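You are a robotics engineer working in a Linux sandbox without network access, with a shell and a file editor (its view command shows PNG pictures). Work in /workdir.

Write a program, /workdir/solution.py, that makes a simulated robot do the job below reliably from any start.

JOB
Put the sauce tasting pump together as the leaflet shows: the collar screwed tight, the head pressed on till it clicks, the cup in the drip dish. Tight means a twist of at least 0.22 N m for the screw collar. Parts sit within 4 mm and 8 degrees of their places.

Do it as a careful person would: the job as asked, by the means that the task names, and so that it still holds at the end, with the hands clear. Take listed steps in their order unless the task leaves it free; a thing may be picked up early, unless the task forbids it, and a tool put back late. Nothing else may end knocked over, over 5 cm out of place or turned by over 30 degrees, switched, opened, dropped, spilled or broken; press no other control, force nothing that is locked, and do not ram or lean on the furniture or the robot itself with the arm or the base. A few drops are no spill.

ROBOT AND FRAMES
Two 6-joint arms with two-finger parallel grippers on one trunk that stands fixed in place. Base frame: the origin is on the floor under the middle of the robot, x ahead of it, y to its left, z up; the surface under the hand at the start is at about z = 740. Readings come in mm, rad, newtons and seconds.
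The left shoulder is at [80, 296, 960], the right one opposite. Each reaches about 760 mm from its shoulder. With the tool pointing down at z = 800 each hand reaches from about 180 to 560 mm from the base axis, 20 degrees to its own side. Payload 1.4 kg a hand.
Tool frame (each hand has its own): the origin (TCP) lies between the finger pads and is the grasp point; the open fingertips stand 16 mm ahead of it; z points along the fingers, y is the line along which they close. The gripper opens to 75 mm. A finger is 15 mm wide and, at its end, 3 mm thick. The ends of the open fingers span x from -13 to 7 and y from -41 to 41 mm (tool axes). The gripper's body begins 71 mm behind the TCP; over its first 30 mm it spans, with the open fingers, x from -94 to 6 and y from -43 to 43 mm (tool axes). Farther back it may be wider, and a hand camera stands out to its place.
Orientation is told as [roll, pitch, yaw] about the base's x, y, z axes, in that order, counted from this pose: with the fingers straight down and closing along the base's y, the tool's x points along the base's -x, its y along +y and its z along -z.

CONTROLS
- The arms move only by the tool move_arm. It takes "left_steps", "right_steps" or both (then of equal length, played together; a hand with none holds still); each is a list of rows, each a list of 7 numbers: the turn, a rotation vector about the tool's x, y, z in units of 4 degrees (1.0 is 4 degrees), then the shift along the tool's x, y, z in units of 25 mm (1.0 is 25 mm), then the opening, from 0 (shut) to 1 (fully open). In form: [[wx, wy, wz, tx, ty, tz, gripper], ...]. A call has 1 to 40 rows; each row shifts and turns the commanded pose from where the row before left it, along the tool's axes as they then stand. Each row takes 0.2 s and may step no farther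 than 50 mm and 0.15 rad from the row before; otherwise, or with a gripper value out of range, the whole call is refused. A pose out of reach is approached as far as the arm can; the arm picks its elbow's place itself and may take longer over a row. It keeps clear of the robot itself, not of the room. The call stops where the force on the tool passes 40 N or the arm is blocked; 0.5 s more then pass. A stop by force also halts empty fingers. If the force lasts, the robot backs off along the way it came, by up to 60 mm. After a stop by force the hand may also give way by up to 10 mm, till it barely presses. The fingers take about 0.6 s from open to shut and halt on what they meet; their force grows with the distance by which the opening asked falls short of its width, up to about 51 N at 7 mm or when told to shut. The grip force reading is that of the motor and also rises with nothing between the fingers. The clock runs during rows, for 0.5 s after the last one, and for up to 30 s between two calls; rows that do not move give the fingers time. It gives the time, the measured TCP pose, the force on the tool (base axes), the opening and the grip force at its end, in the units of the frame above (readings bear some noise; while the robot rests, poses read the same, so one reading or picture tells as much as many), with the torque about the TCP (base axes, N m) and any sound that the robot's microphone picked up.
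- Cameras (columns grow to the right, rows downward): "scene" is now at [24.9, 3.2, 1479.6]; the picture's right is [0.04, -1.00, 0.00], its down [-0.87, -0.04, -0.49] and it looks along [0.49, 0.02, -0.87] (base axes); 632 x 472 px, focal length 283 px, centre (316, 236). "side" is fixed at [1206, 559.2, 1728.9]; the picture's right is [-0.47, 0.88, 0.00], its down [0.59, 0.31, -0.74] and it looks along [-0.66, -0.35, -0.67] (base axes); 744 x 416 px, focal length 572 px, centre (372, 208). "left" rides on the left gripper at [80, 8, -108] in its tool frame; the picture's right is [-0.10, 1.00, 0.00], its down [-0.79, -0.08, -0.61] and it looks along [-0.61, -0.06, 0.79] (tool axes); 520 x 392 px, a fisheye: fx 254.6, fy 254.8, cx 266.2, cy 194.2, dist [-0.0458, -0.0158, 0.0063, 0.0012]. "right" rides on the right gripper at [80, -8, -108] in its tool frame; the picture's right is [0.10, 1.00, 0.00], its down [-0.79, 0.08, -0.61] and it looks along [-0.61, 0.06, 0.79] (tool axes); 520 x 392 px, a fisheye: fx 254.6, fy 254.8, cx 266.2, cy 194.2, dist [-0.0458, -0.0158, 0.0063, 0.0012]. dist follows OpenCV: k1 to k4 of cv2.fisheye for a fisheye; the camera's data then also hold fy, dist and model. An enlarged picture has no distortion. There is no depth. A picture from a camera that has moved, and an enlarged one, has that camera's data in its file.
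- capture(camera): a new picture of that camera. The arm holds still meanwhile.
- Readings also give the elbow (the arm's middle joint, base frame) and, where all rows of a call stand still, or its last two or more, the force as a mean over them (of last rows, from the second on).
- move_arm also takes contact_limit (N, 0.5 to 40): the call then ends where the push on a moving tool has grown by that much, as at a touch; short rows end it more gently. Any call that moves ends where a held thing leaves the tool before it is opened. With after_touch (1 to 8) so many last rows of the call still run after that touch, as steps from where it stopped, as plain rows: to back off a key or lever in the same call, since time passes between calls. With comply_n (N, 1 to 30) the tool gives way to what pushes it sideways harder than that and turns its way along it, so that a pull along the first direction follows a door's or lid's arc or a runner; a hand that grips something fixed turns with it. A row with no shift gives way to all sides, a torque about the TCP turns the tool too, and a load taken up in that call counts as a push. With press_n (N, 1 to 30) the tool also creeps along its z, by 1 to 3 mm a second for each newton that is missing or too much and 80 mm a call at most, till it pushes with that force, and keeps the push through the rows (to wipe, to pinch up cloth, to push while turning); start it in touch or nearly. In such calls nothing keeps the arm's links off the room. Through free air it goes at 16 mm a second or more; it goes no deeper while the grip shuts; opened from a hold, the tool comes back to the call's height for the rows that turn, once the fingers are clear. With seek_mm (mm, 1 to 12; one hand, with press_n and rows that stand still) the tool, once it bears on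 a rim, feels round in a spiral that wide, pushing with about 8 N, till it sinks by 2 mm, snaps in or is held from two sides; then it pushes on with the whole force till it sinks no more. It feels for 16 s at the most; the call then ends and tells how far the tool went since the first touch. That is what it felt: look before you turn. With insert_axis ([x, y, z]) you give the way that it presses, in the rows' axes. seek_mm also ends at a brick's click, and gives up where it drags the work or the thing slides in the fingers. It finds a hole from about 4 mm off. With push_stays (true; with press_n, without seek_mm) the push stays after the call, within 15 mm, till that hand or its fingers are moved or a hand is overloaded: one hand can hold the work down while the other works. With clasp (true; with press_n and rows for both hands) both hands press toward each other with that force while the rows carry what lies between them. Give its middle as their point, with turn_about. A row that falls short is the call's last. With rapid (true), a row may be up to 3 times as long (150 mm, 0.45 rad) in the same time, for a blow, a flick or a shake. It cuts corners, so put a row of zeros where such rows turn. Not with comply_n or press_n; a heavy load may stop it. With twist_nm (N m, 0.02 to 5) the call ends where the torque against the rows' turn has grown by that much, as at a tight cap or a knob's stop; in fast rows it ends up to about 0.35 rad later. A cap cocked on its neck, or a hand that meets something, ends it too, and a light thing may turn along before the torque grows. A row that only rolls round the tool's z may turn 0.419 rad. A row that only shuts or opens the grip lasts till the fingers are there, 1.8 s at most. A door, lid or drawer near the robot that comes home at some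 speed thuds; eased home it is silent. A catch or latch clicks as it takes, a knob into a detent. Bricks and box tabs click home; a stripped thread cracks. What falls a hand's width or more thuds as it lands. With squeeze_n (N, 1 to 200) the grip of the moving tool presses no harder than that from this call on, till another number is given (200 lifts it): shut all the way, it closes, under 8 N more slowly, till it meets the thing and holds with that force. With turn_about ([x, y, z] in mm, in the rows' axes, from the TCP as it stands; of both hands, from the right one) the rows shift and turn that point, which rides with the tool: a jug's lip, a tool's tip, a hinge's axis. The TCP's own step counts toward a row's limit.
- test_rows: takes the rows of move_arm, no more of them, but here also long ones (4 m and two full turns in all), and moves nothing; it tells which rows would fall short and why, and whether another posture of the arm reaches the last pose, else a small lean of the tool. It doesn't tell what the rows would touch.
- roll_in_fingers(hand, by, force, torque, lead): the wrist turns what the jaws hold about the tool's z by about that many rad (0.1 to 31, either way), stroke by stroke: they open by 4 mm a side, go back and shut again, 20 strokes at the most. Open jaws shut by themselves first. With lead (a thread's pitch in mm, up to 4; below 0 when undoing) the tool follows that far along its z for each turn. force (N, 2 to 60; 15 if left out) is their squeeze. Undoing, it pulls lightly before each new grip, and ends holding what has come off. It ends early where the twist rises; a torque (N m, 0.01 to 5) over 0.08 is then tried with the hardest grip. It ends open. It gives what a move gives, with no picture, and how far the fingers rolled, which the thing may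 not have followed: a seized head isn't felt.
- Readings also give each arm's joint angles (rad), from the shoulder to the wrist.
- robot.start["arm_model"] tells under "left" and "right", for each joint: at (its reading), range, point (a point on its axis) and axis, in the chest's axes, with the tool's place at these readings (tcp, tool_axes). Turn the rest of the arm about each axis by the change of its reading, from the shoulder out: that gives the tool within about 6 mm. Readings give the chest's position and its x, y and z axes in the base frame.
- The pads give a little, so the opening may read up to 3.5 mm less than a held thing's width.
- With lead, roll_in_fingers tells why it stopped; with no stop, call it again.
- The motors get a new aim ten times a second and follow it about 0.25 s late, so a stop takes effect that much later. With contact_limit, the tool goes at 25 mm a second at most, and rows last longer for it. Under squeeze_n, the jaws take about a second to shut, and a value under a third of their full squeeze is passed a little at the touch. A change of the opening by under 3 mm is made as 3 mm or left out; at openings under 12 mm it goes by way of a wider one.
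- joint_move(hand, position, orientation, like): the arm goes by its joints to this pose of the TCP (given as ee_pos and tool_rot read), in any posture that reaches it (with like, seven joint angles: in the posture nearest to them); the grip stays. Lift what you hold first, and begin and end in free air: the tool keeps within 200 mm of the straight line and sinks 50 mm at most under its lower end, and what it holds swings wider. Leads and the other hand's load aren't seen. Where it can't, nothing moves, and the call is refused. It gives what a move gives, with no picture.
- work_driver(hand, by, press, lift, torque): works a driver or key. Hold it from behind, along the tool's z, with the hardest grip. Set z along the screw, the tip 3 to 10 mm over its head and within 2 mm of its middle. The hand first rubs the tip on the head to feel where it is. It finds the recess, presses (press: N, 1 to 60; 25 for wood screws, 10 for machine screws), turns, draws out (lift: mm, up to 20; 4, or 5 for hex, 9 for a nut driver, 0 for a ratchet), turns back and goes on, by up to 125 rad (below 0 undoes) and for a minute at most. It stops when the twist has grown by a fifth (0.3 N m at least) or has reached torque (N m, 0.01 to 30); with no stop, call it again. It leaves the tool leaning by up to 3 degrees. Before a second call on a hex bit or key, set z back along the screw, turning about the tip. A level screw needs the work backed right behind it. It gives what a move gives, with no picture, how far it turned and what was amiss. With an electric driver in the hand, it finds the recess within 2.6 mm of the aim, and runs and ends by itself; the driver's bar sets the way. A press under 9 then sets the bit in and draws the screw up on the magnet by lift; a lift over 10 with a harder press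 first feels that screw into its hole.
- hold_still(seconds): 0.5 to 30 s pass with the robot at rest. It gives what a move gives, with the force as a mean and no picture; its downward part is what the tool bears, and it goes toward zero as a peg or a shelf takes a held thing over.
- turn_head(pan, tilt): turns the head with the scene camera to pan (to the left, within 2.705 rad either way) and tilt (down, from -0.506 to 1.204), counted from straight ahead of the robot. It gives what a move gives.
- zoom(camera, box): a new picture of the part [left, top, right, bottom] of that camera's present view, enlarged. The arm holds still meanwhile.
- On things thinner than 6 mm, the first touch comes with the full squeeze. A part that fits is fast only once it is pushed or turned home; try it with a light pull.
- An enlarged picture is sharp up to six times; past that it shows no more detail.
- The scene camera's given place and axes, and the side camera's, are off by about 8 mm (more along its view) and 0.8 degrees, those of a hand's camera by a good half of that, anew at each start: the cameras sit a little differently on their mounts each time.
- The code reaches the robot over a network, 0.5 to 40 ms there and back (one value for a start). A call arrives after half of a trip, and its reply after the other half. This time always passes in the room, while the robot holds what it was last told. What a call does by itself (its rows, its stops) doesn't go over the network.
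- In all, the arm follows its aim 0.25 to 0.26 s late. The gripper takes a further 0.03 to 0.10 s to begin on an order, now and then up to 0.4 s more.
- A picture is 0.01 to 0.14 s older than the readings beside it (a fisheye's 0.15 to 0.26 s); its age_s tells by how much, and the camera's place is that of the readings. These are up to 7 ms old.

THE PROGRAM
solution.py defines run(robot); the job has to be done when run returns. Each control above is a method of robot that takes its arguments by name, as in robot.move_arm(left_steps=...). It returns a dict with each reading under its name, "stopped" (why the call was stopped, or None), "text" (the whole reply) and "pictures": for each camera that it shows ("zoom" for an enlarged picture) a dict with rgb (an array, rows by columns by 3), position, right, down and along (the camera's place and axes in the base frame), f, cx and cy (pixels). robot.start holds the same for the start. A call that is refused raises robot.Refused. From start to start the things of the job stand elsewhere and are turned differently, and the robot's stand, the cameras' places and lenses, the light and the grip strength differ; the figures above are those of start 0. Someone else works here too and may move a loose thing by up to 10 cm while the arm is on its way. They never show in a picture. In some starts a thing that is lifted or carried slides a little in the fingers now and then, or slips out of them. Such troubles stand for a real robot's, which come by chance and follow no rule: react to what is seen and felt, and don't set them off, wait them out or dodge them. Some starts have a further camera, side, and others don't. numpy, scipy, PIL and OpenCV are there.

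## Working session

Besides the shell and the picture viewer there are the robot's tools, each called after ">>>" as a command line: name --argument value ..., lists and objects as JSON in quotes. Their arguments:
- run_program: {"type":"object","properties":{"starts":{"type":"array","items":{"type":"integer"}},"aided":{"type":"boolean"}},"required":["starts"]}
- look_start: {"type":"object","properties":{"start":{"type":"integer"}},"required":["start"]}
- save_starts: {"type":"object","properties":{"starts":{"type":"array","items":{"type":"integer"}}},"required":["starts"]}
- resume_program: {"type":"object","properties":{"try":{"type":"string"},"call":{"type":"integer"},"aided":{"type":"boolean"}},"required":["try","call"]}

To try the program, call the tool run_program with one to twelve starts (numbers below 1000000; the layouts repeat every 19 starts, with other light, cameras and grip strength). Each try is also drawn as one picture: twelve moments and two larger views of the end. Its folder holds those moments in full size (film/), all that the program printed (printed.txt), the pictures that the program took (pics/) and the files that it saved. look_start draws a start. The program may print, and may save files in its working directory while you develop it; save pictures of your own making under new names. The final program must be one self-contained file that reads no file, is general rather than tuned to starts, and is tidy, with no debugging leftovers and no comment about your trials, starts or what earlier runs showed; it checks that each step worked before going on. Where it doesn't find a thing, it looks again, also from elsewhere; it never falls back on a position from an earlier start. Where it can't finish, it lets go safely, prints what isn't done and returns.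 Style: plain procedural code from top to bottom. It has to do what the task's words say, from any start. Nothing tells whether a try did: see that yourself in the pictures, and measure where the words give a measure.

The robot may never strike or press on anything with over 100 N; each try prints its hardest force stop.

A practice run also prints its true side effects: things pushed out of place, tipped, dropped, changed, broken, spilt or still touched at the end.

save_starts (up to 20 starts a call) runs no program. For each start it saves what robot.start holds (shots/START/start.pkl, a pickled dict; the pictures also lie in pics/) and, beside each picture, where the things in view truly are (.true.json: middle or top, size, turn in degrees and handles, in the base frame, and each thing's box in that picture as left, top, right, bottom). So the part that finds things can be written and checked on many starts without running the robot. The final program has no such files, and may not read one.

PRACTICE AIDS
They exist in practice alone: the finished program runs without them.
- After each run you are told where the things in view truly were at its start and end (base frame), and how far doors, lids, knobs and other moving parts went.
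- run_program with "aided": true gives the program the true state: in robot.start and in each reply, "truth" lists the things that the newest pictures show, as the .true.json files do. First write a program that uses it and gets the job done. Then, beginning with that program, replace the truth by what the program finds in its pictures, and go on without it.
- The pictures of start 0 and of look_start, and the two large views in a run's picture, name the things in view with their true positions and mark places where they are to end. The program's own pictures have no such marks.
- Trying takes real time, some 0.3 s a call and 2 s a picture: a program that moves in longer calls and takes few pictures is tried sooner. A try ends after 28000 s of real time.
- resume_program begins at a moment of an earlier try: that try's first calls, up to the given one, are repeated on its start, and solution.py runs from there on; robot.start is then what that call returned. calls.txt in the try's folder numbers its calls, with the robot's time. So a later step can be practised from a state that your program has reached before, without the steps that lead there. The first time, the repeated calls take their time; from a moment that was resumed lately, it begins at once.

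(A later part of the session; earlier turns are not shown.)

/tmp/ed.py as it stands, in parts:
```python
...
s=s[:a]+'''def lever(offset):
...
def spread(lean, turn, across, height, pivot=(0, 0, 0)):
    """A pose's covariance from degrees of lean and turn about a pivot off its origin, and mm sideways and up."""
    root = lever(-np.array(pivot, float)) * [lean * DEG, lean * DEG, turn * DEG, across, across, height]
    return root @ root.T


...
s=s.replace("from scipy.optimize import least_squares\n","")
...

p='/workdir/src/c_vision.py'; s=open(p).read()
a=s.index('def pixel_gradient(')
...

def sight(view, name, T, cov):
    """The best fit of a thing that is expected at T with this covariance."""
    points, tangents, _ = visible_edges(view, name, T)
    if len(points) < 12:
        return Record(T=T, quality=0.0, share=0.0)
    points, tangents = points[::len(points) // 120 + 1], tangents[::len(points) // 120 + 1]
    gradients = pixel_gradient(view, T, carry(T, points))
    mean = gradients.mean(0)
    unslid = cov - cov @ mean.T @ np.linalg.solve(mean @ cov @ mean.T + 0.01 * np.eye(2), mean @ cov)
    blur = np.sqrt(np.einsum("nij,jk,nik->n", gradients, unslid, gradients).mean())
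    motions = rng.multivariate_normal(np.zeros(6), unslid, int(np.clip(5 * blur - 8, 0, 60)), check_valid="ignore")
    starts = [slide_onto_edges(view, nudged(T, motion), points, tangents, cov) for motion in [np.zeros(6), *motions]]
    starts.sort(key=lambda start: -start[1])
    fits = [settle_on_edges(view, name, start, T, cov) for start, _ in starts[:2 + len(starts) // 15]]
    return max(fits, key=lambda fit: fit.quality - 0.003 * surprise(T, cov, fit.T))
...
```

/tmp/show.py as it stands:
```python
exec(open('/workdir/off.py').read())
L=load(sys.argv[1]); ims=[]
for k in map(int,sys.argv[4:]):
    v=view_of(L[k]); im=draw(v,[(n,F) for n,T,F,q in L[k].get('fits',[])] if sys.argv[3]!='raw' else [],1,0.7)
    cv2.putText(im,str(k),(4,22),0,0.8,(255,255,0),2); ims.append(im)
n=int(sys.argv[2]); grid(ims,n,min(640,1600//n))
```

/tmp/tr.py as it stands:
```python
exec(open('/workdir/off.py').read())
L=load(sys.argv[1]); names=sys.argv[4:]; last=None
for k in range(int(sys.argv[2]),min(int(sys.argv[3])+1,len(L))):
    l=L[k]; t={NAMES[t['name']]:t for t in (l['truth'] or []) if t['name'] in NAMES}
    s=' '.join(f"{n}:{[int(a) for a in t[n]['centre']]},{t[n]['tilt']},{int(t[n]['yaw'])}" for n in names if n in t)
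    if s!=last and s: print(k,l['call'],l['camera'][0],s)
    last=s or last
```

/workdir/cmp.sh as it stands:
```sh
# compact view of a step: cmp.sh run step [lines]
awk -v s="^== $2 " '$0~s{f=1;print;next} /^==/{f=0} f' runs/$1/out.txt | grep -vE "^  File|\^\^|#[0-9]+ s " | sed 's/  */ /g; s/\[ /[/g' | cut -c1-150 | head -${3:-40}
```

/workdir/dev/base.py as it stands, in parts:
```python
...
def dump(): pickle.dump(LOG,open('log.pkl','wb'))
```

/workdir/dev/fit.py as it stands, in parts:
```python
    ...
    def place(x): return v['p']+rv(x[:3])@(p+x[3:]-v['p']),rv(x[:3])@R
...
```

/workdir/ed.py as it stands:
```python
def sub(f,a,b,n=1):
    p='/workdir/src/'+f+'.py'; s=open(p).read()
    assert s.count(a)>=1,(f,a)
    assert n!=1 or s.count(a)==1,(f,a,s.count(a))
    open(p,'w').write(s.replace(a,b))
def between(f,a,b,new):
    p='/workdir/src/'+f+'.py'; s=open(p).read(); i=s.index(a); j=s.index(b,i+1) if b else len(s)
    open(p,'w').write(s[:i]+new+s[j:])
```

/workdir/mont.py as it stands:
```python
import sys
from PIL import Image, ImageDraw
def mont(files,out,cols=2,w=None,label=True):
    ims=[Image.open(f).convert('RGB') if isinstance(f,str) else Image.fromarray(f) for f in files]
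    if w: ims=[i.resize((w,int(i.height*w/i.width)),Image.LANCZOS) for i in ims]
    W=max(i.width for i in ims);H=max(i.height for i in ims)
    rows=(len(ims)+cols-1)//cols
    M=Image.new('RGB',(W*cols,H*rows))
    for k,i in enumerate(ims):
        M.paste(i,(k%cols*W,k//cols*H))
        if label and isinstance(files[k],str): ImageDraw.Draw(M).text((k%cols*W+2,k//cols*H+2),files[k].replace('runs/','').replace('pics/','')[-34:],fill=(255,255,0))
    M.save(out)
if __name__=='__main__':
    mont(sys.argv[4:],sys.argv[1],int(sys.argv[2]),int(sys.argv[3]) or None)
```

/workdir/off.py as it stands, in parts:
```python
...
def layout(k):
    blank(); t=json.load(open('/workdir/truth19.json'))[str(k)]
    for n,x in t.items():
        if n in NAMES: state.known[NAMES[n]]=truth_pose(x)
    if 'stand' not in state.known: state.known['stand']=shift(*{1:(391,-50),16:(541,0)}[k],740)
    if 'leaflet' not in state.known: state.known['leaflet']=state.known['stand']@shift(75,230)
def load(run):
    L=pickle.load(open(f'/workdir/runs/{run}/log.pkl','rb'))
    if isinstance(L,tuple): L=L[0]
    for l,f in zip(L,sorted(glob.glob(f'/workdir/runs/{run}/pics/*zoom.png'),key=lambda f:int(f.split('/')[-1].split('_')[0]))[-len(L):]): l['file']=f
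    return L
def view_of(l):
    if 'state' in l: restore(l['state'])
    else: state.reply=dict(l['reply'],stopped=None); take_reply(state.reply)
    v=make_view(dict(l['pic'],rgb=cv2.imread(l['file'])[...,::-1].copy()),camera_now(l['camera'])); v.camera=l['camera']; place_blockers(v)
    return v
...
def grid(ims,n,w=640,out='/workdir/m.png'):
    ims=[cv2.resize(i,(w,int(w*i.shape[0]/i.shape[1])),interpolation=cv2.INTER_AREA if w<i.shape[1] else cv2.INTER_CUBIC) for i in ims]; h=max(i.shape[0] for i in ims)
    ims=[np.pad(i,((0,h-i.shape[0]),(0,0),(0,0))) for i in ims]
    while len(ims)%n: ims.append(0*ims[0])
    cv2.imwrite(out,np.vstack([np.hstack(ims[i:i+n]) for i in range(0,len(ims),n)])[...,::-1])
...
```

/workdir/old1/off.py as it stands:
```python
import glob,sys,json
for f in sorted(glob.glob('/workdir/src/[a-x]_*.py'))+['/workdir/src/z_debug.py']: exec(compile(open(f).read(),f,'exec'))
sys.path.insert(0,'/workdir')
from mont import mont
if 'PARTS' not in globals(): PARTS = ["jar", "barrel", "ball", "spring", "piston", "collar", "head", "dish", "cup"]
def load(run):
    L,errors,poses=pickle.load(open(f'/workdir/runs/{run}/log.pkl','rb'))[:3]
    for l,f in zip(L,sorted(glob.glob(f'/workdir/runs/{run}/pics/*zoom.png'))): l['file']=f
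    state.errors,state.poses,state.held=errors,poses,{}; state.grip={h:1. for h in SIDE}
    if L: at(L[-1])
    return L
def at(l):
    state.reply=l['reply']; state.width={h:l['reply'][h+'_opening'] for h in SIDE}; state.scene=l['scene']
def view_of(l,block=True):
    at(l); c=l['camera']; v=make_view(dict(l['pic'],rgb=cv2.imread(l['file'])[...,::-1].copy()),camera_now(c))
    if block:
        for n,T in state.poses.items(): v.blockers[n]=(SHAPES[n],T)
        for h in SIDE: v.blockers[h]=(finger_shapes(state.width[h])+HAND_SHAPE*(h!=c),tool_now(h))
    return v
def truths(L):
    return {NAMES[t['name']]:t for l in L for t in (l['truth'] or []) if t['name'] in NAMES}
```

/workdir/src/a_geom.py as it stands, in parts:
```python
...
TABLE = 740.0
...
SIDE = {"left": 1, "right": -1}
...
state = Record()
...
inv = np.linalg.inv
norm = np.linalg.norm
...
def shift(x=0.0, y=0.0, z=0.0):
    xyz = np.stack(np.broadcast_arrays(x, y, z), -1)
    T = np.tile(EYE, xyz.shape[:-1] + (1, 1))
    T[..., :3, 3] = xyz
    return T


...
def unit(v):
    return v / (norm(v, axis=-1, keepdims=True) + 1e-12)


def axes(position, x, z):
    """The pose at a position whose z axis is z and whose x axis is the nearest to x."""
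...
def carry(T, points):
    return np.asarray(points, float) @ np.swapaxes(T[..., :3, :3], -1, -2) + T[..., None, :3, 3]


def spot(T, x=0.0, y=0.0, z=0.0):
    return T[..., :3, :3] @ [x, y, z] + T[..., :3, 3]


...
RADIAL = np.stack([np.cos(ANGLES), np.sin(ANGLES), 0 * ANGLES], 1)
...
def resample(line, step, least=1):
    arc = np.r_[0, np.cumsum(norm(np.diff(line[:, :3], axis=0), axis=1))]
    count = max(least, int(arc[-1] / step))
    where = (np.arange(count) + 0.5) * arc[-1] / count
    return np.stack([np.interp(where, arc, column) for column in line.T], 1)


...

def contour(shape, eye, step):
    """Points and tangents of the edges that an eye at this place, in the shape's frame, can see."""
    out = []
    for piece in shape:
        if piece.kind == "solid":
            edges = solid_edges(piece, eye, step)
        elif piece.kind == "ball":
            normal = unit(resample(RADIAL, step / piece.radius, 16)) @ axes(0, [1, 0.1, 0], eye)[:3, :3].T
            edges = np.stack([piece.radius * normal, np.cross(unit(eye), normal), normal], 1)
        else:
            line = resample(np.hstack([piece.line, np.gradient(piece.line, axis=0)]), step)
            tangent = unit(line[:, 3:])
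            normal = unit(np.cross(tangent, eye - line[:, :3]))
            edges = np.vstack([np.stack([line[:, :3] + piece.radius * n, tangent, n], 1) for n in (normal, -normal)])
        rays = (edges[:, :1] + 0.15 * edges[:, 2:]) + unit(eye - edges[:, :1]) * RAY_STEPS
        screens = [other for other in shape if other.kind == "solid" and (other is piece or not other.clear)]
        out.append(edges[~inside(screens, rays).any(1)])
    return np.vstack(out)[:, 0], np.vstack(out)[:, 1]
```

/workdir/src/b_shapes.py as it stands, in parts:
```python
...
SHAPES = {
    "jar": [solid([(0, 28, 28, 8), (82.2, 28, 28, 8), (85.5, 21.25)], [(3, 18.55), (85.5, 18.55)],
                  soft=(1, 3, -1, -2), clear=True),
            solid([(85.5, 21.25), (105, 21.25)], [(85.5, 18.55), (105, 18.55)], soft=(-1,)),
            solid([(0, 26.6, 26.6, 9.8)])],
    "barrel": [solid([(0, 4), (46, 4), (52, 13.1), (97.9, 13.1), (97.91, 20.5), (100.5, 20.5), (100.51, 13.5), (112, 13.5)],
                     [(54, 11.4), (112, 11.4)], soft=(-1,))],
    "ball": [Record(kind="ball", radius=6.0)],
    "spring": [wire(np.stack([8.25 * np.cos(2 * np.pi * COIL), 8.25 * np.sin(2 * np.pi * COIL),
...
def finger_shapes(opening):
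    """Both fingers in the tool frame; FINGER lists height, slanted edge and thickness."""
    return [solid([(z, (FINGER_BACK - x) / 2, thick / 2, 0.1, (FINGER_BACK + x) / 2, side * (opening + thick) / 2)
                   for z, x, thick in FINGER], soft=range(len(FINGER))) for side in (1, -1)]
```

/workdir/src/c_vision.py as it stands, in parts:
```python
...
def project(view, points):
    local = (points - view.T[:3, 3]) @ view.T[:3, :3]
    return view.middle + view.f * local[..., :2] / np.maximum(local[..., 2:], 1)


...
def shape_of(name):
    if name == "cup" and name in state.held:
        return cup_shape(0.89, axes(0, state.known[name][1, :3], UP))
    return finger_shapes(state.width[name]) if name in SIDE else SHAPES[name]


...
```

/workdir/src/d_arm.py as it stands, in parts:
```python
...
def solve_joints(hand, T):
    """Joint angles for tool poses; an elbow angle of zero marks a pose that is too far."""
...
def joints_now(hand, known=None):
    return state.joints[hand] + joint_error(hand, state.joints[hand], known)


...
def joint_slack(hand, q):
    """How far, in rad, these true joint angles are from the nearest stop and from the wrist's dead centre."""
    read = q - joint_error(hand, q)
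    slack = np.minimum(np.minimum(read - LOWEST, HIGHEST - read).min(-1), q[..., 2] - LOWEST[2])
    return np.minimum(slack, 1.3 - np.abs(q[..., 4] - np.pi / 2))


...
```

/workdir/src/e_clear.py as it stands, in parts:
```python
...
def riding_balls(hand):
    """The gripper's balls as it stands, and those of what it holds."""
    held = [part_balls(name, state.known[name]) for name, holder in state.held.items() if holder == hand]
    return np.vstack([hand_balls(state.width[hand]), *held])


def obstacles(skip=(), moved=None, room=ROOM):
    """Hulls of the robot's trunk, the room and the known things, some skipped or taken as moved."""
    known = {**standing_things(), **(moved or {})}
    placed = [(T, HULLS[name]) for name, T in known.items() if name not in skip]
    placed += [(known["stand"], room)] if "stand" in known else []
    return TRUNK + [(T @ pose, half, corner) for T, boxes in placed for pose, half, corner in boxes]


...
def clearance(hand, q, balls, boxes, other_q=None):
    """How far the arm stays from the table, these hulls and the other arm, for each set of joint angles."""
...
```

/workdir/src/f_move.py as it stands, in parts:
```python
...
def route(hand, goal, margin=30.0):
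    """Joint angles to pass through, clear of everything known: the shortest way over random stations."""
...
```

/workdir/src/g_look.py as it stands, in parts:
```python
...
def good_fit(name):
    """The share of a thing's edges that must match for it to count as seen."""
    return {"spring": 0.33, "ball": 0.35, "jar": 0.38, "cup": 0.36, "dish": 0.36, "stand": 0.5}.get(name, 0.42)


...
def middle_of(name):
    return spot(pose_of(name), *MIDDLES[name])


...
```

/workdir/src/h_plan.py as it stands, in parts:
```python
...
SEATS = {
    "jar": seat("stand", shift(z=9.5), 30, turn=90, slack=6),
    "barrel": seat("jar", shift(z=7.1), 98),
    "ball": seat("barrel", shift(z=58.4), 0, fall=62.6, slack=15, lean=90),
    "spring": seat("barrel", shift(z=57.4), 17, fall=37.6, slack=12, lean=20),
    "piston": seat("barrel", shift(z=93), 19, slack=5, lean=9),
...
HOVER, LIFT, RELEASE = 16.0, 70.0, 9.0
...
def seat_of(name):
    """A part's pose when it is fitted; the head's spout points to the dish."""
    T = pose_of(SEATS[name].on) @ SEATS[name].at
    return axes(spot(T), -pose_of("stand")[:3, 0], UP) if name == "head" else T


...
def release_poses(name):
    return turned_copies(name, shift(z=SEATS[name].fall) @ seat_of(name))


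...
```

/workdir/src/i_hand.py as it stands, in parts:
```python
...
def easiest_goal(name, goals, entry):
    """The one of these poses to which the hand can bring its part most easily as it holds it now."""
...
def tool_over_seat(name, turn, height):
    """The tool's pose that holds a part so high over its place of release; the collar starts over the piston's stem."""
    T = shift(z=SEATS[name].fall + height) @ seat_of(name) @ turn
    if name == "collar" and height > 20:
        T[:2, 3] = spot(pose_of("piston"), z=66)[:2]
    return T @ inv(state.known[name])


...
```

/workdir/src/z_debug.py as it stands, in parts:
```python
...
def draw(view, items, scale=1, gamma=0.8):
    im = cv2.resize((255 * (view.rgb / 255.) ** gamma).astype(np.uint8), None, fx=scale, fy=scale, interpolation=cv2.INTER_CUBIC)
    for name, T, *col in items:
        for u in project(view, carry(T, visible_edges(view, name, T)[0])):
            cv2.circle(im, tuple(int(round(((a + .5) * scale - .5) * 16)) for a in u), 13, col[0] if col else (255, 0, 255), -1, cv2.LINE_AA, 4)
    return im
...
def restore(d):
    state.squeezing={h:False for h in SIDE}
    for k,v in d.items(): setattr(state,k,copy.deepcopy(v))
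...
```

View /workdir/m.png

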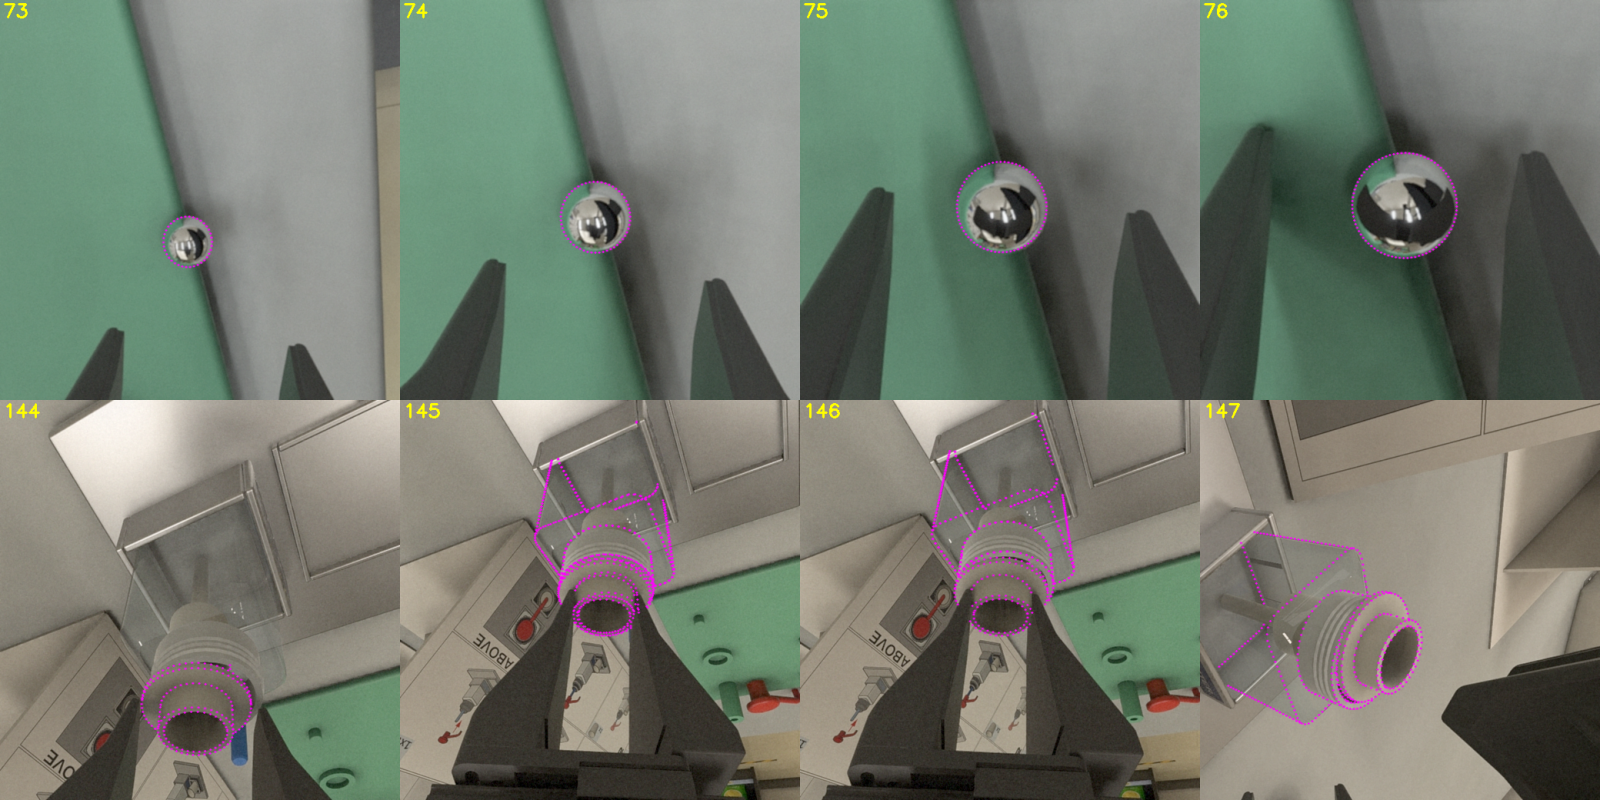

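```bash
cd /workdir; cat > /tmp/b.py <<'EOF'
exec(open('/workdir/off.py').read())
L=load('031_start40')
for k in (236,247):
    restore(L[k]['state']); name='cup'; hand='left'; place=SEATS[name]
    turn = inv(shift(z=place.fall) @ seat_of(name)) @ easiest_goal(name, release_poses(name), place.entry)
    T=tool_over_seat(name, turn, place.entry + HOVER); goal=solve_joints(hand,T); start=joints_now(hand)
    balls,boxes=riding_balls(hand),obstacles()
    print(start,goal,spot(T),T[:3,2],T[:3,0],clearance(hand,np.array([start,goal]),balls,boxes),joint_slack(hand,goal))
    for d in ([0,0,1],[-1,0,0],[0,1,0],[0,-1,0],-T[:3,2],[-1,0,1]):
        P=shift(*(np.arange(0,100,12)[:,None]*unit(np.array(d,float))).T)@T; q=solve_joints(hand,P)
        print(np.round(d,1),clearance(hand,q,balls,boxes).round(),joint_slack(hand,q).min().round(2))
    for m in (30,15):
        t=time.time()
        try: print(m,len(route(hand,goal,m)),time.time()-t)
        except NoWay: print(m,'no',time.time()-t)
EOF
python /tmp/b.py
```

```text
[ 0.86  0.95  1.29 -0.08  1.39 -0.11] [ 0.62  0.25  2.71 -0.78  1.2  -0.24] [320.49  53.1  817.35] [ 0.41 -0.74 -0.53] [-0.26  0.46 -0.85] [59.68 12.88] 0.34312511095144815
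[0 0 1] [13. 15. 17. 17. 16. 13.  9.  5. -4.] 0.34
[-1  0  0] [ 13.  13.  13.  15.  15.   4.  -8. -20. -32.] 0.06
[0 1 0] [13. 15. 15. 15. 15. 19. 27. 31. 30.] 0.22
[ 0 -1  0] [ 13.   1. -11. -12. -12.  -8.  -2.   4.  10.] 0.34
[-0.4  0.7  0.5] [13. 21. 27. 34. 40. 40. 35. 30. 25.] 0.18
[-1  0  1] [13. 14. 16. 17. 21. 22. 14.  6.  2.] 0.25
30 3 3.637317657470703
15 no 8.922349691390991
[0.76 1.04 0.99 1.1  1.14 1.61] [ 0.63  0.25  2.69 -0.75  1.22 -0.25] [321.47  51.07 816.13] [ 0.41 -0.73 -0.55] [-0.27  0.48 -0.84] [29.29  9.52] 0.359684432888812
[0 0 1] [10. 11. 14. 14. 14. 11.  8.  4. -4.] 0.36
[-1  0  0] [ 10.   9.  10.  12.  15.   5.  -7. -19. -31.] 0.08
[0 1 0] [10. 15. 15. 15. 15. 19. 27. 31. 30.] 0.23
[ 0 -1  0] [ 10.  -2. -14. -13. -10.  -6.  -2.   5.  11.] 0.36
[-0.4  0.7  0.5] [10. 19. 28. 34. 41. 41. 36. 31. 26.] 0.19
[-1  0  1] [10. 11. 13. 14. 18. 21. 14.  7.  3.] 0.27
30 no 7.518750190734863
15 no 8.0580153465271
```

```bash
cd /workdir; sh cmp.sh 031_start45 3 200 | grep -E "[lr] ball|TROUB|plan|locat|take" | cut -c1-100 | head -48; python /tmp/tr.py 031_start45 90 200 ball spring | cut -c1-130
```

```text
 plan left True 0.8 12 9.41
 #98 l ball q0.01 sh1.00 s0 d[-0. -0. -0.][-0.2 -0.2 -0. ]
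 TROUBLE the ball is not where it was
 located spring 0.64 scene [261.09 66.28 758. ] [0. 0. 1.]
 located ball 0.61 scene [234.36 71.32 746. ] [0. 0. 1.]
 plan left True 0.78 12 3.78
 #112 l ball q0.52 sh1.00 s16 d[-0.1 0.3 -0.3][-15.2 -5.4 0.4]
 TROUBLE the left hand met something
 plan right True 0.95 12 11.78
 #115 r ball q0.58 sh1.00 s8 d[0.4 -0.3 -0.1][9.8 7. 1.5]
 #116 r ball q0.40 sh1.00 s2 d[0.1 -0.1 -0. ][3. 1.4 0.8]
 #117 r ball q0.37 sh1.00 s0 d[-0.1 0.1 0. ][-0.6 -1. -0.3]
 take: missing 4.64 lag [-2.28 0.5 -7.26]
 TROUBLE the fingers do not get down to the ball
 plan left True 0.79 12 32.79
 TROUBLE the left hand met something
 plan left True 0.99 12 2.75
 TROUBLE the left hand met something
 plan right True 0.95 12 14.36
 #124 r ball q0.38 sh1.00 s2 d[-0. 0.1 -0. ][-6.4 0.7 0.8]
 #125 r ball q0.34 sh1.00 s1 d[0. -0.1 0. ][-1.3 1.3 0.4]
 TROUBLE the ball is not where it was
 located ball 0.61 scene [233.29 71.55 746. ] [0. 0. 1.]
 plan right True 1.13 12 15.86
 #137 r ball q0.43 sh1.00 s1 d[0.1 0. 0.1][-3.5 3.5 0.2]
 #138 r ball q0.35 sh1.00 s0 d[-0.1 0.1 0. ][-1.1 -1.2 -0.7]
 TROUBLE the ball is not where it was
 located ball 0.61 scene [232.97 71.65 746. ] [0. 0. 1.]
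 plan left True 1.31 12 9.32
 TROUBLE the left hand met something
 plan left True 1.29 12 1.53
 TROUBLE the left hand met something
 close_on(name, plan)
 reach(hand, shift(z=height) @ pose_of(name) @ plan.grasp, 1.0)
90 345 r ball:[240, 76, 746],0,-46 spring:[258, 134, 758],0,-17
98 417 l ball:[240, 76, 746],0,-46 spring:[265, 69, 758],0,-16
```

```bash
cd /workdir; python /tmp/show.py 031_start45 4 fit 98 112 115 116 117 124 125 111
```

```text
(no output)
```

View /workdir/m.png

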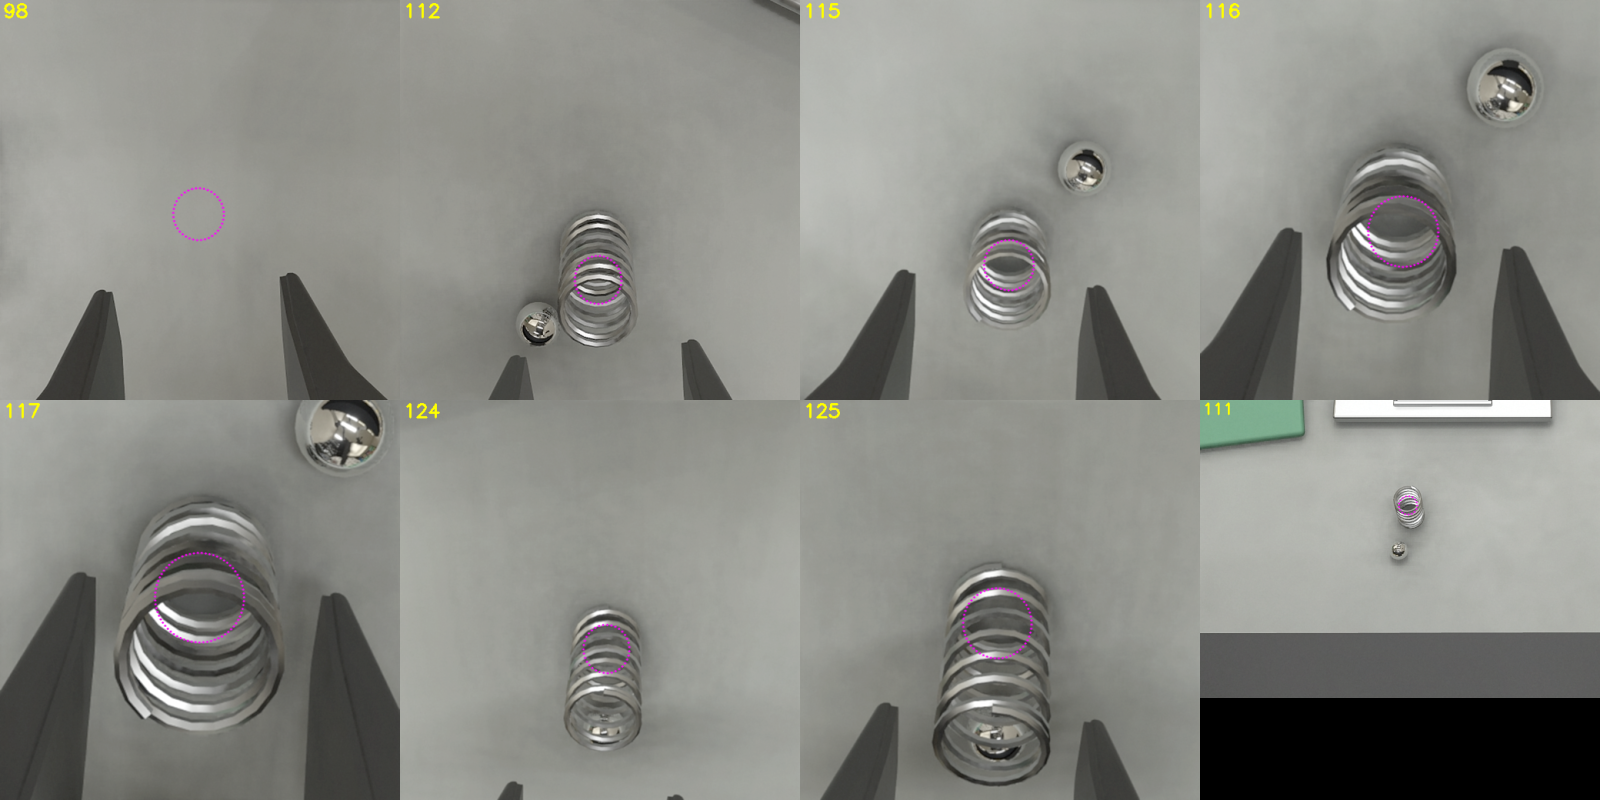

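```bash
cd /workdir; grep -E "ball|spring" runs/031_start45/out.txt | head -22 | cut -c1-260; python /tmp/tr.py 031_start45 0 98 ball spring | cut -c1-130; python - <<'EOF'
exec(open('/workdir/off.py').read())
for k in range(19):
    layout(k); s=state.known
    f=lambda n: np.round(middle_of(n)).astype(int).tolist() if n in s else None
    b=carry(inv(s['board']),[middle_of('ball')])[0].round() if 'board' in s and 'ball' in s else None
    print(k,'ball',f('ball'),'on board frame',b,'spring',f('spring'),'barrel',f('barrel'))
EOF
```

```text
    located spring 0.66 scene [260.01 129.13 758.  ] [0. 0. 1.]
      #21 s spring q0.68 sh1.00 s0 d[-0.1  0.3 -0.2][-0.8 -0.8  0.3]
    located ball 0.56 scene [243.63  70.55 746.  ] [0. 0. 1.]
      #22 s ball q0.38 sh1.00 s0 d[-0.  0.  0.][-1.  -0.2  0. ]
   off truth: {'jar': [-0.0, -4.0, 0.0], 'barrel': [-3.0, 1.0, 2.0], 'spring': [-3.0, -2.0, 0.0], 'piston': [-3.0, 2.0, 0.0], 'dish': [2.0, -3.0, -0.0], 'cup': [3.0, -1.0, 0.0], 'collar': [2.0, -1.0, 0.0], 'head': [-6.0, 1.0, 0.0], 'board': [-4.0, 0.0, -0.0], 
      #38 s spring q0.60 sh1.00 s0 d[0.  0.1 0. ][ 0.4 -0.1  0.1]
    located ball 0.52 scene [238.81  73.58 746.  ] [0. 0. 1.]
      #47 s ball q0.32 sh1.00 s0 d[-0.  0.  0.][-2.1 -2.3  0. ]
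    located ball 0.59 left [235.78  78.16 746.  ] [0. 0. 1.]
      #50 l ball q0.73 sh1.00 s14 d[ 0.2 -0.1  0. ][ 9.2 53.3 -0.9]
      #70 s spring q0.59 sh1.00 s0 d[0.  0.1 0. ][ 0.1 -0.   0.1]
      #79 s spring q0.61 sh1.00 s0 d[0.  0.1 0. ][-0.1  0.1  0. ]
== 3 the ball in the barrel at call 407 t 416
      #97 s spring q0.60 sh1.00 s0 d[0.1 0.  0.1][0.2 0.2 0.1]
      #98 l ball q0.01 sh1.00 s0 d[-0. -0. -0.][-0.2 -0.2 -0. ]
    TROUBLE the ball is not where it was
      #100 s spring q0.00 sh1.00 s0 d[0. 0. 0.][-0. -0. -0.]
      #101 s spring q0.00 sh1.00 s0 d[-0. -0.  0.][-0.1 -0.  -0. ]
    gone spring
    located spring 0.64 scene [261.09  66.28 758.  ] [0. 0. 1.]
      #110 s spring q0.68 sh1.00 s0 d[0.  0.  0.1][-1.1  0.5  0.1]
    located ball 0.61 scene [234.36  71.32 746.  ] [0. 0. 1.]
0 5 s ball:[240, 76, 746],0,-46 spring:[258, 134, 758],0,-17
98 417 l ball:[240, 76, 746],0,-46 spring:[265, 69, 758],0,-16
0 ball [296, 395, 746] on board frame [-124.  100.    6.] spring [536, 251, 758] barrel [432, 206, 761]
1 ball [229, 81, 754] on board frame [-85. -51.  14.] spring [449, 135, 758] barrel [315, 197, 761]
2 ball [249, 118, 746] on board frame [  21. -158.    6.] spring [209, 487, 758] barrel [410, 337, 753]
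3 ball [226, 472, 746] on board frame [-94. 127.   6.] spring [314, 353, 766] barrel [411, 504, 753]
4 ball [312, 212, 754] on board frame [-75.  88.  14.] spring [299, -50, 758] barrel [456, 363, 753]
5 ball [364, 215, 754] on board frame [ 7. 72. 14.] spring [227, 211, 758] barrel [204, -10, 753]
6 ball [237, 65, 746] on board frame [-133. -130.    6.] spring [486, 113, 758] barrel [291, 120, 761]
7 ball [240, 76, 746] on board frame [-174. -170.    6.] spring [258, 134, 758] barrel [432, 223, 761]
8 ball [229, 246, 746] on board frame [-151.  -35.    6.] spring [260, -89, 758] barrel [296, 14, 758]
9 ball [349, 190, 746] on board frame [ -78. -124.    6.] spring [379, 315, 766] barrel [507, 315, 756]
10 ball [354, 329, 746] on board frame [ 34. 134.   6.] spring [370, 51, 758] barrel [426, 308, 753]
11 ball [574, -24, 746] on board frame [ 163. -245.    6.] spring [285, 79, 758] barrel [398, 317, 761]
12 ball [427, 17, 746] on board frame [  57. -128.    6.] spring [315, 33, 766] barrel [428, 273, 757]
13 ball [199, 128, 746] on board frame [-141.  -79.    6.] spring [362, 253, 766] barrel [196, 245, 753]
14 ball [301, -103, 746] on board frame [-112. -351.    6.] spring [319, -59, 758] barrel [470, 285, 761]
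15 ball [272, 319, 754] on board frame [-56.  62.  14.] spring [321, 235, 766] barrel [347, 357, 761]
16 ball [443, 394, 754] on board frame [-40. 112.  14.] spring [368, 368, 758] barrel [366, 272, 756]
17 ball None on board frame None spring [255, 174, 758] barrel [277, 470, 753]
18 ball None on board frame None spring [326, 186, 758] barrel [342, 504, 753]
```

```bash
cd /workdir; cat > /tmp/balls.py <<'EOF'
exec(open('/workdir/off.py').read())
import os
S=[]
for d in sorted(glob.glob('/workdir/runs/0[23]*/log.pkl')):
    run=d.split('/')[-2]
    try: L=load(run)
    except Exception as e: continue
    seen=set()
    for k,l in enumerate(L):
        f=[x for x in l.get('fits',[]) if x[0]=='ball']
        if f and 'state' in l and 'file' in l and 'ball' not in l['state']['held'] and 'ball' in l['state']['known'] and f[0][2][2,3]<775 and l['pic']['f']*6/norm(f[0][2][:3,3]-l['pic']['position'])>6:
            key=(l['camera'],int(np.log(l['pic']['f']/norm(f[0][2][:3,3]-l['pic']['position']))*3))
            if key in seen or f[0][3]<.15: continue
            seen.add(key); S.append((run,k,l,f[0]))
print(len(S)); pickle.dump(S,open('/tmp/balls.pkl','wb'))
ims=[]
for run,k,l,f in S[:72]:
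    v=view_of(l); T=f[2]; d=unit(spot(T)-spot(v.T)); n=unit(RADIAL[::4]-d); P=project(v,spot(T)+6*n)
    im=draw(v,[],3,0.7)
    for u in P: cv2.circle(im,tuple(((u+.5)*3).astype(int).tolist()),max(1,int(v.f/norm(spot(T)-spot(v.T))/2.5)),(255,0,255),-1)
    u=(project(v,spot(T))*3).astype(int); h=int(11*v.f/norm(spot(T)-spot(v.T))*3); im=np.pad(im,((h,h),(h,h),(0,0)))[u[1]:u[1]+2*h,u[0]:u[0]+2*h]
    im=cv2.resize(im,(130,130),interpolation=cv2.INTER_AREA); cv2.putText(im,f"{len(ims)} {l['camera'][0]} {f[3]:.2f}",(2,12),0,.4,(255,255,0),1); ims.append(im)
grid(ims,12,130)
EOF
python /tmp/balls.py
```

```text
59
```

View /workdir/m.png

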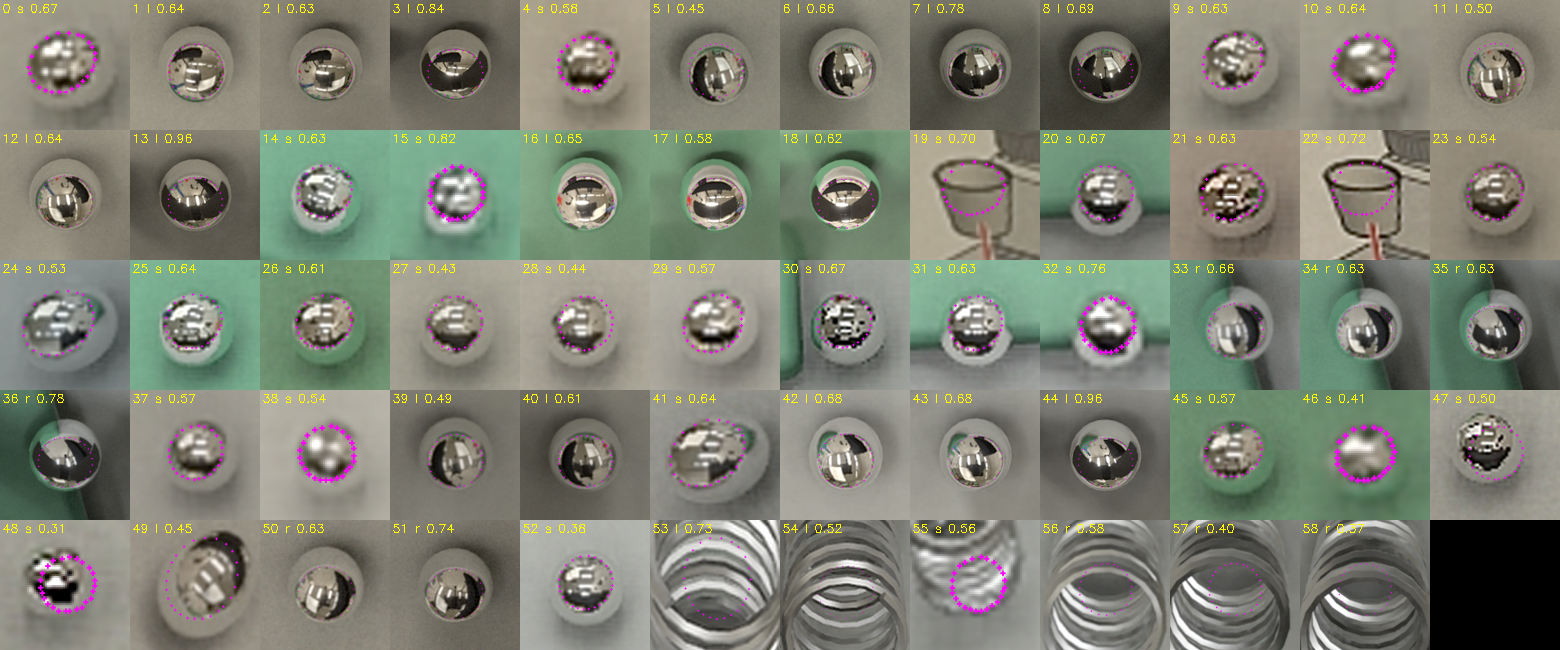

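```bash
cd /workdir; python - <<'EOF'
from ed import *
sub('a_geom','''            normal = unit(resample(RADIAL, step / piece.radius, 16)) @ axes(0, [1, 0.1, 0], eye)[:3, :3].T
            edges = np.stack([piece.radius * normal, np.cross(unit(eye), normal), normal], 1)
''','''            edges = ball_edges(piece, eye, step)
''')
sub('a_geom','''def contour(shape, eye, step):''','''def ball_edges(piece, eye, step):
    """A steel ball's outline and, if it lies in the open, the horizon that it mirrors."""
    level = unit(resample(RADIAL, step / piece.radius, 16))
    loops = [level @ axes(0, [1, 0.1, 0], eye)[:3, :3].T] + [unit(level + unit(eye))] * piece.in_open
    return np.vstack([np.stack([piece.radius * n, unit(np.roll(n, 1, 0) - np.roll(n, -1, 0)), n], 1) for n in loops])


def contour(shape, eye, step):''')
sub('b_shapes','''[Record(kind="ball", radius=6.0)]''','''[Record(kind="ball", radius=6.0, in_open=True)]''')
sub('c_vision','''    return finger_shapes(state.width[name]) if name in SIDE else SHAPES[name]''','''    if name == "ball" and name in state.known and middle_of(name)[2] > TABLE + 30:
        return [Record(kind="ball", radius=6.0, in_open=False)]
    return finger_shapes(state.width[name]) if name in SIDE else SHAPES[name]''')
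EOF
cat > /tmp/b.py <<'EOF'
exec(open('/workdir/off.py').read())
S=pickle.load(open('/tmp/balls.pkl','rb')); o=[]
for i,(run,k,l,f) in enumerate(S):
    v=view_of(l); T=shift(*spot(f[2])); cov=spread(.3,.3,2,1)
    fit=sight(v,'ball',T,cov)
    # clutter round the ball
    d=unit(spot(fit.T)-spot(v.T)); E=axes(spot(fit.T),[1,.1,0],d); P=project(v,carry(E,np.vstack([RADIAL*r for r in(7.5,8.5,9.5)]))).astype(int).clip(0,v.size-1)
    o.append(f"{i}{l['camera'][0]} {f[3]:.2f}>{fit.quality:.2f} c{v.layers.max(0)[P[:,1],P[:,0]].mean():.2f}")
for i in range(0,len(o),6): print(' | '.join(o[i:i+6]))
EOF
python /tmp/b.py
```

```text
0s 0.67>0.72 c0.44 | 1l 0.64>0.66 c0.28 | 2l 0.63>0.68 c0.29 | 3l 0.84>0.66 c0.33 | 4s 0.58>0.66 c0.37 | 5l 0.45>0.60 c0.29
6l 0.66>0.65 c0.30 | 7l 0.78>0.74 c0.36 | 8l 0.69>0.69 c0.43 | 9s 0.63>0.66 c0.40 | 10s 0.64>0.62 c0.41 | 11l 0.50>0.68 c0.26
12l 0.64>0.67 c0.26 | 13l 0.96>0.72 c0.35 | 14s 0.63>0.73 c0.37 | 15s 0.82>0.79 c0.51 | 16l 0.65>0.61 c0.19 | 17l 0.58>0.55 c0.21
18l 0.62>0.47 c0.22 | 19s 0.70>0.53 c0.52 | 20s 0.67>0.66 c0.47 | 21s 0.63>0.65 c0.39 | 22s 0.72>0.57 c0.69 | 23s 0.54>0.64 c0.33
24s 0.53>0.54 c0.31 | 25s 0.64>0.66 c0.37 | 26s 0.61>0.71 c0.44 | 27s 0.43>0.55 c0.37 | 28s 0.44>0.61 c0.38 | 29s 0.57>0.63 c0.34
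30s 0.67>0.68 c0.58 | 31s 0.63>0.59 c0.52 | 32s 0.76>0.79 c0.63 | 33r 0.66>0.53 c0.30 | 34r 0.63>0.48 c0.30 | 35r 0.63>0.49 c0.33
36r 0.78>0.54 c0.37 | 37s 0.57>0.68 c0.35 | 38s 0.54>0.63 c0.38 | 39l 0.49>0.52 c0.17 | 40l 0.61>0.65 c0.19 | 41s 0.64>0.69 c0.38
42l 0.68>0.65 c0.16 | 43l 0.68>0.67 c0.14 | 44l 0.96>0.71 c0.17 | 45s 0.57>0.63 c0.41 | 46s 0.41>0.49 c0.47 | 47s 0.50>0.58 c0.42
48s 0.31>0.64 c0.38 | 49l 0.45>0.63 c0.38 | 50r 0.63>0.62 c0.37 | 51r 0.74>0.54 c0.37 | 52s 0.38>0.60 c0.32 | 53l 0.73>0.63 c0.97
54l 0.52>0.49 c0.90 | 55s 0.56>0.58 c0.87 | 56r 0.58>0.48 c0.89 | 57r 0.40>0.34 c0.84 | 58r 0.37>0.32 c0.67
```

```bash
cd /workdir; python - <<'EOF'
from ed import *
sub('c_vision','''def sight(view, name, T, cov):
    """The best fit of a thing that is expected at T with this covariance."""
''','''def without_coils(view, radius):
    """The view with densely lined patches wiped out, for a spring's coils match a ball of this radius in pixels."""
    distance = np.hypot(*np.mgrid[(slice(-int(1.6 * radius) - 1, int(1.6 * radius) + 2),) * 2]) / radius
    halo = (np.abs(distance - 1.4) < 0.2).astype(np.float32)
    dense = cv2.filter2D(view.layers.max(0), -1, halo / max(halo.sum(), 1)) > 0.72
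    keep = cv2.dilate(dense.astype(np.uint8), (distance < 1.3).astype(np.uint8)) == 0
    return Record(**{**vars(view), "layers": view.layers * keep, "gx": view.gx * keep[..., None],
                     "gy": view.gy * keep[..., None]})


def sight(view, name, T, cov):
    """The best fit of a thing that is expected at T with this covariance."""
    if name == "ball" and shape_of(name)[0].in_open:
        view = without_coils(view, 6 * view.f / norm(spot(T) - spot(view.T)))
''')
sub('g_look','"ball": 0.35,','"ball": 0.37,')
EOF
cat > /tmp/b.py <<'EOF'
exec(open('/workdir/off.py').read())
S=pickle.load(open('/tmp/balls.pkl','rb')); o=[]; ims=[]; t0=time.time()
for i,(run,k,l,f) in enumerate(S):
    v=view_of(l); T=shift(*spot(f[2])); cov=spread(.3,.3,12,1)
    fit=sight(v,'ball',T,cov)
    o.append(f"{i}{l['camera'][0]} {f[3]:.2f}>{fit.quality:.2f} d{norm(spot(fit.T)-spot(T)):.0f}")
    if i>52: 
        w=without_coils(v,6*v.f/norm(spot(T)-spot(v.T))); im=draw(v,[('ball',fit.T)]); im[w.layers.max(0)==0]//=2; ims.append(im)
for i in range(0,len(o),8): print(' | '.join(o[i:i+8]))
grid(ims,6,260); print(time.time()-t0)
EOF
python /tmp/b.py
```

```text
0s 0.67>0.31 d42 | 1l 0.64>0.66 d0 | 2l 0.63>0.68 d0 | 3l 0.84>0.66 d0 | 4s 0.58>0.65 d1 | 5l 0.45>0.60 d1 | 6l 0.66>0.65 d0 | 7l 0.78>0.74 d0
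8l 0.69>0.69 d0 | 9s 0.63>0.66 d0 | 10s 0.64>0.44 d44 | 11l 0.50>0.68 d1 | 12l 0.64>0.67 d0 | 13l 0.96>0.72 d0 | 14s 0.63>0.73 d0 | 15s 0.82>0.00 d32
16l 0.65>0.61 d0 | 17l 0.58>0.55 d0 | 18l 0.62>0.47 d0 | 19s 0.70>0.33 d33 | 20s 0.67>0.66 d0 | 21s 0.63>0.65 d0 | 22s 0.72>0.36 d33 | 23s 0.54>0.64 d0
24s 0.53>0.29 d23 | 25s 0.64>0.66 d0 | 26s 0.61>0.70 d1 | 27s 0.43>0.55 d0 | 28s 0.44>0.61 d1 | 29s 0.57>0.63 d1 | 30s 0.67>0.39 d42 | 31s 0.63>0.58 d1
32s 0.76>0.14 d17 | 33r 0.66>0.53 d0 | 34r 0.63>0.48 d0 | 35r 0.63>0.49 d0 | 36r 0.78>0.54 d0 | 37s 0.57>0.67 d1 | 38s 0.54>0.64 d1 | 39l 0.49>0.52 d0
40l 0.61>0.65 d0 | 41s 0.64>0.30 d23 | 42l 0.68>0.65 d0 | 43l 0.68>0.67 d0 | 44l 0.96>0.71 d0 | 45s 0.57>0.63 d0 | 46s 0.41>0.43 d3 | 47s 0.50>0.56 d3
48s 0.31>0.66 d2 | 49l 0.45>0.02 d17 | 50r 0.63>0.62 d0 | 51r 0.74>0.54 d0 | 52s 0.38>0.61 d0 | 53l 0.73>0.00 d0 | 54l 0.52>0.28 d20 | 55s 0.56>0.41 d21
56r 0.58>0.53 d29 | 57r 0.40>0.09 d25 | 58r 0.37>0.18 d13
8.334859609603882
```

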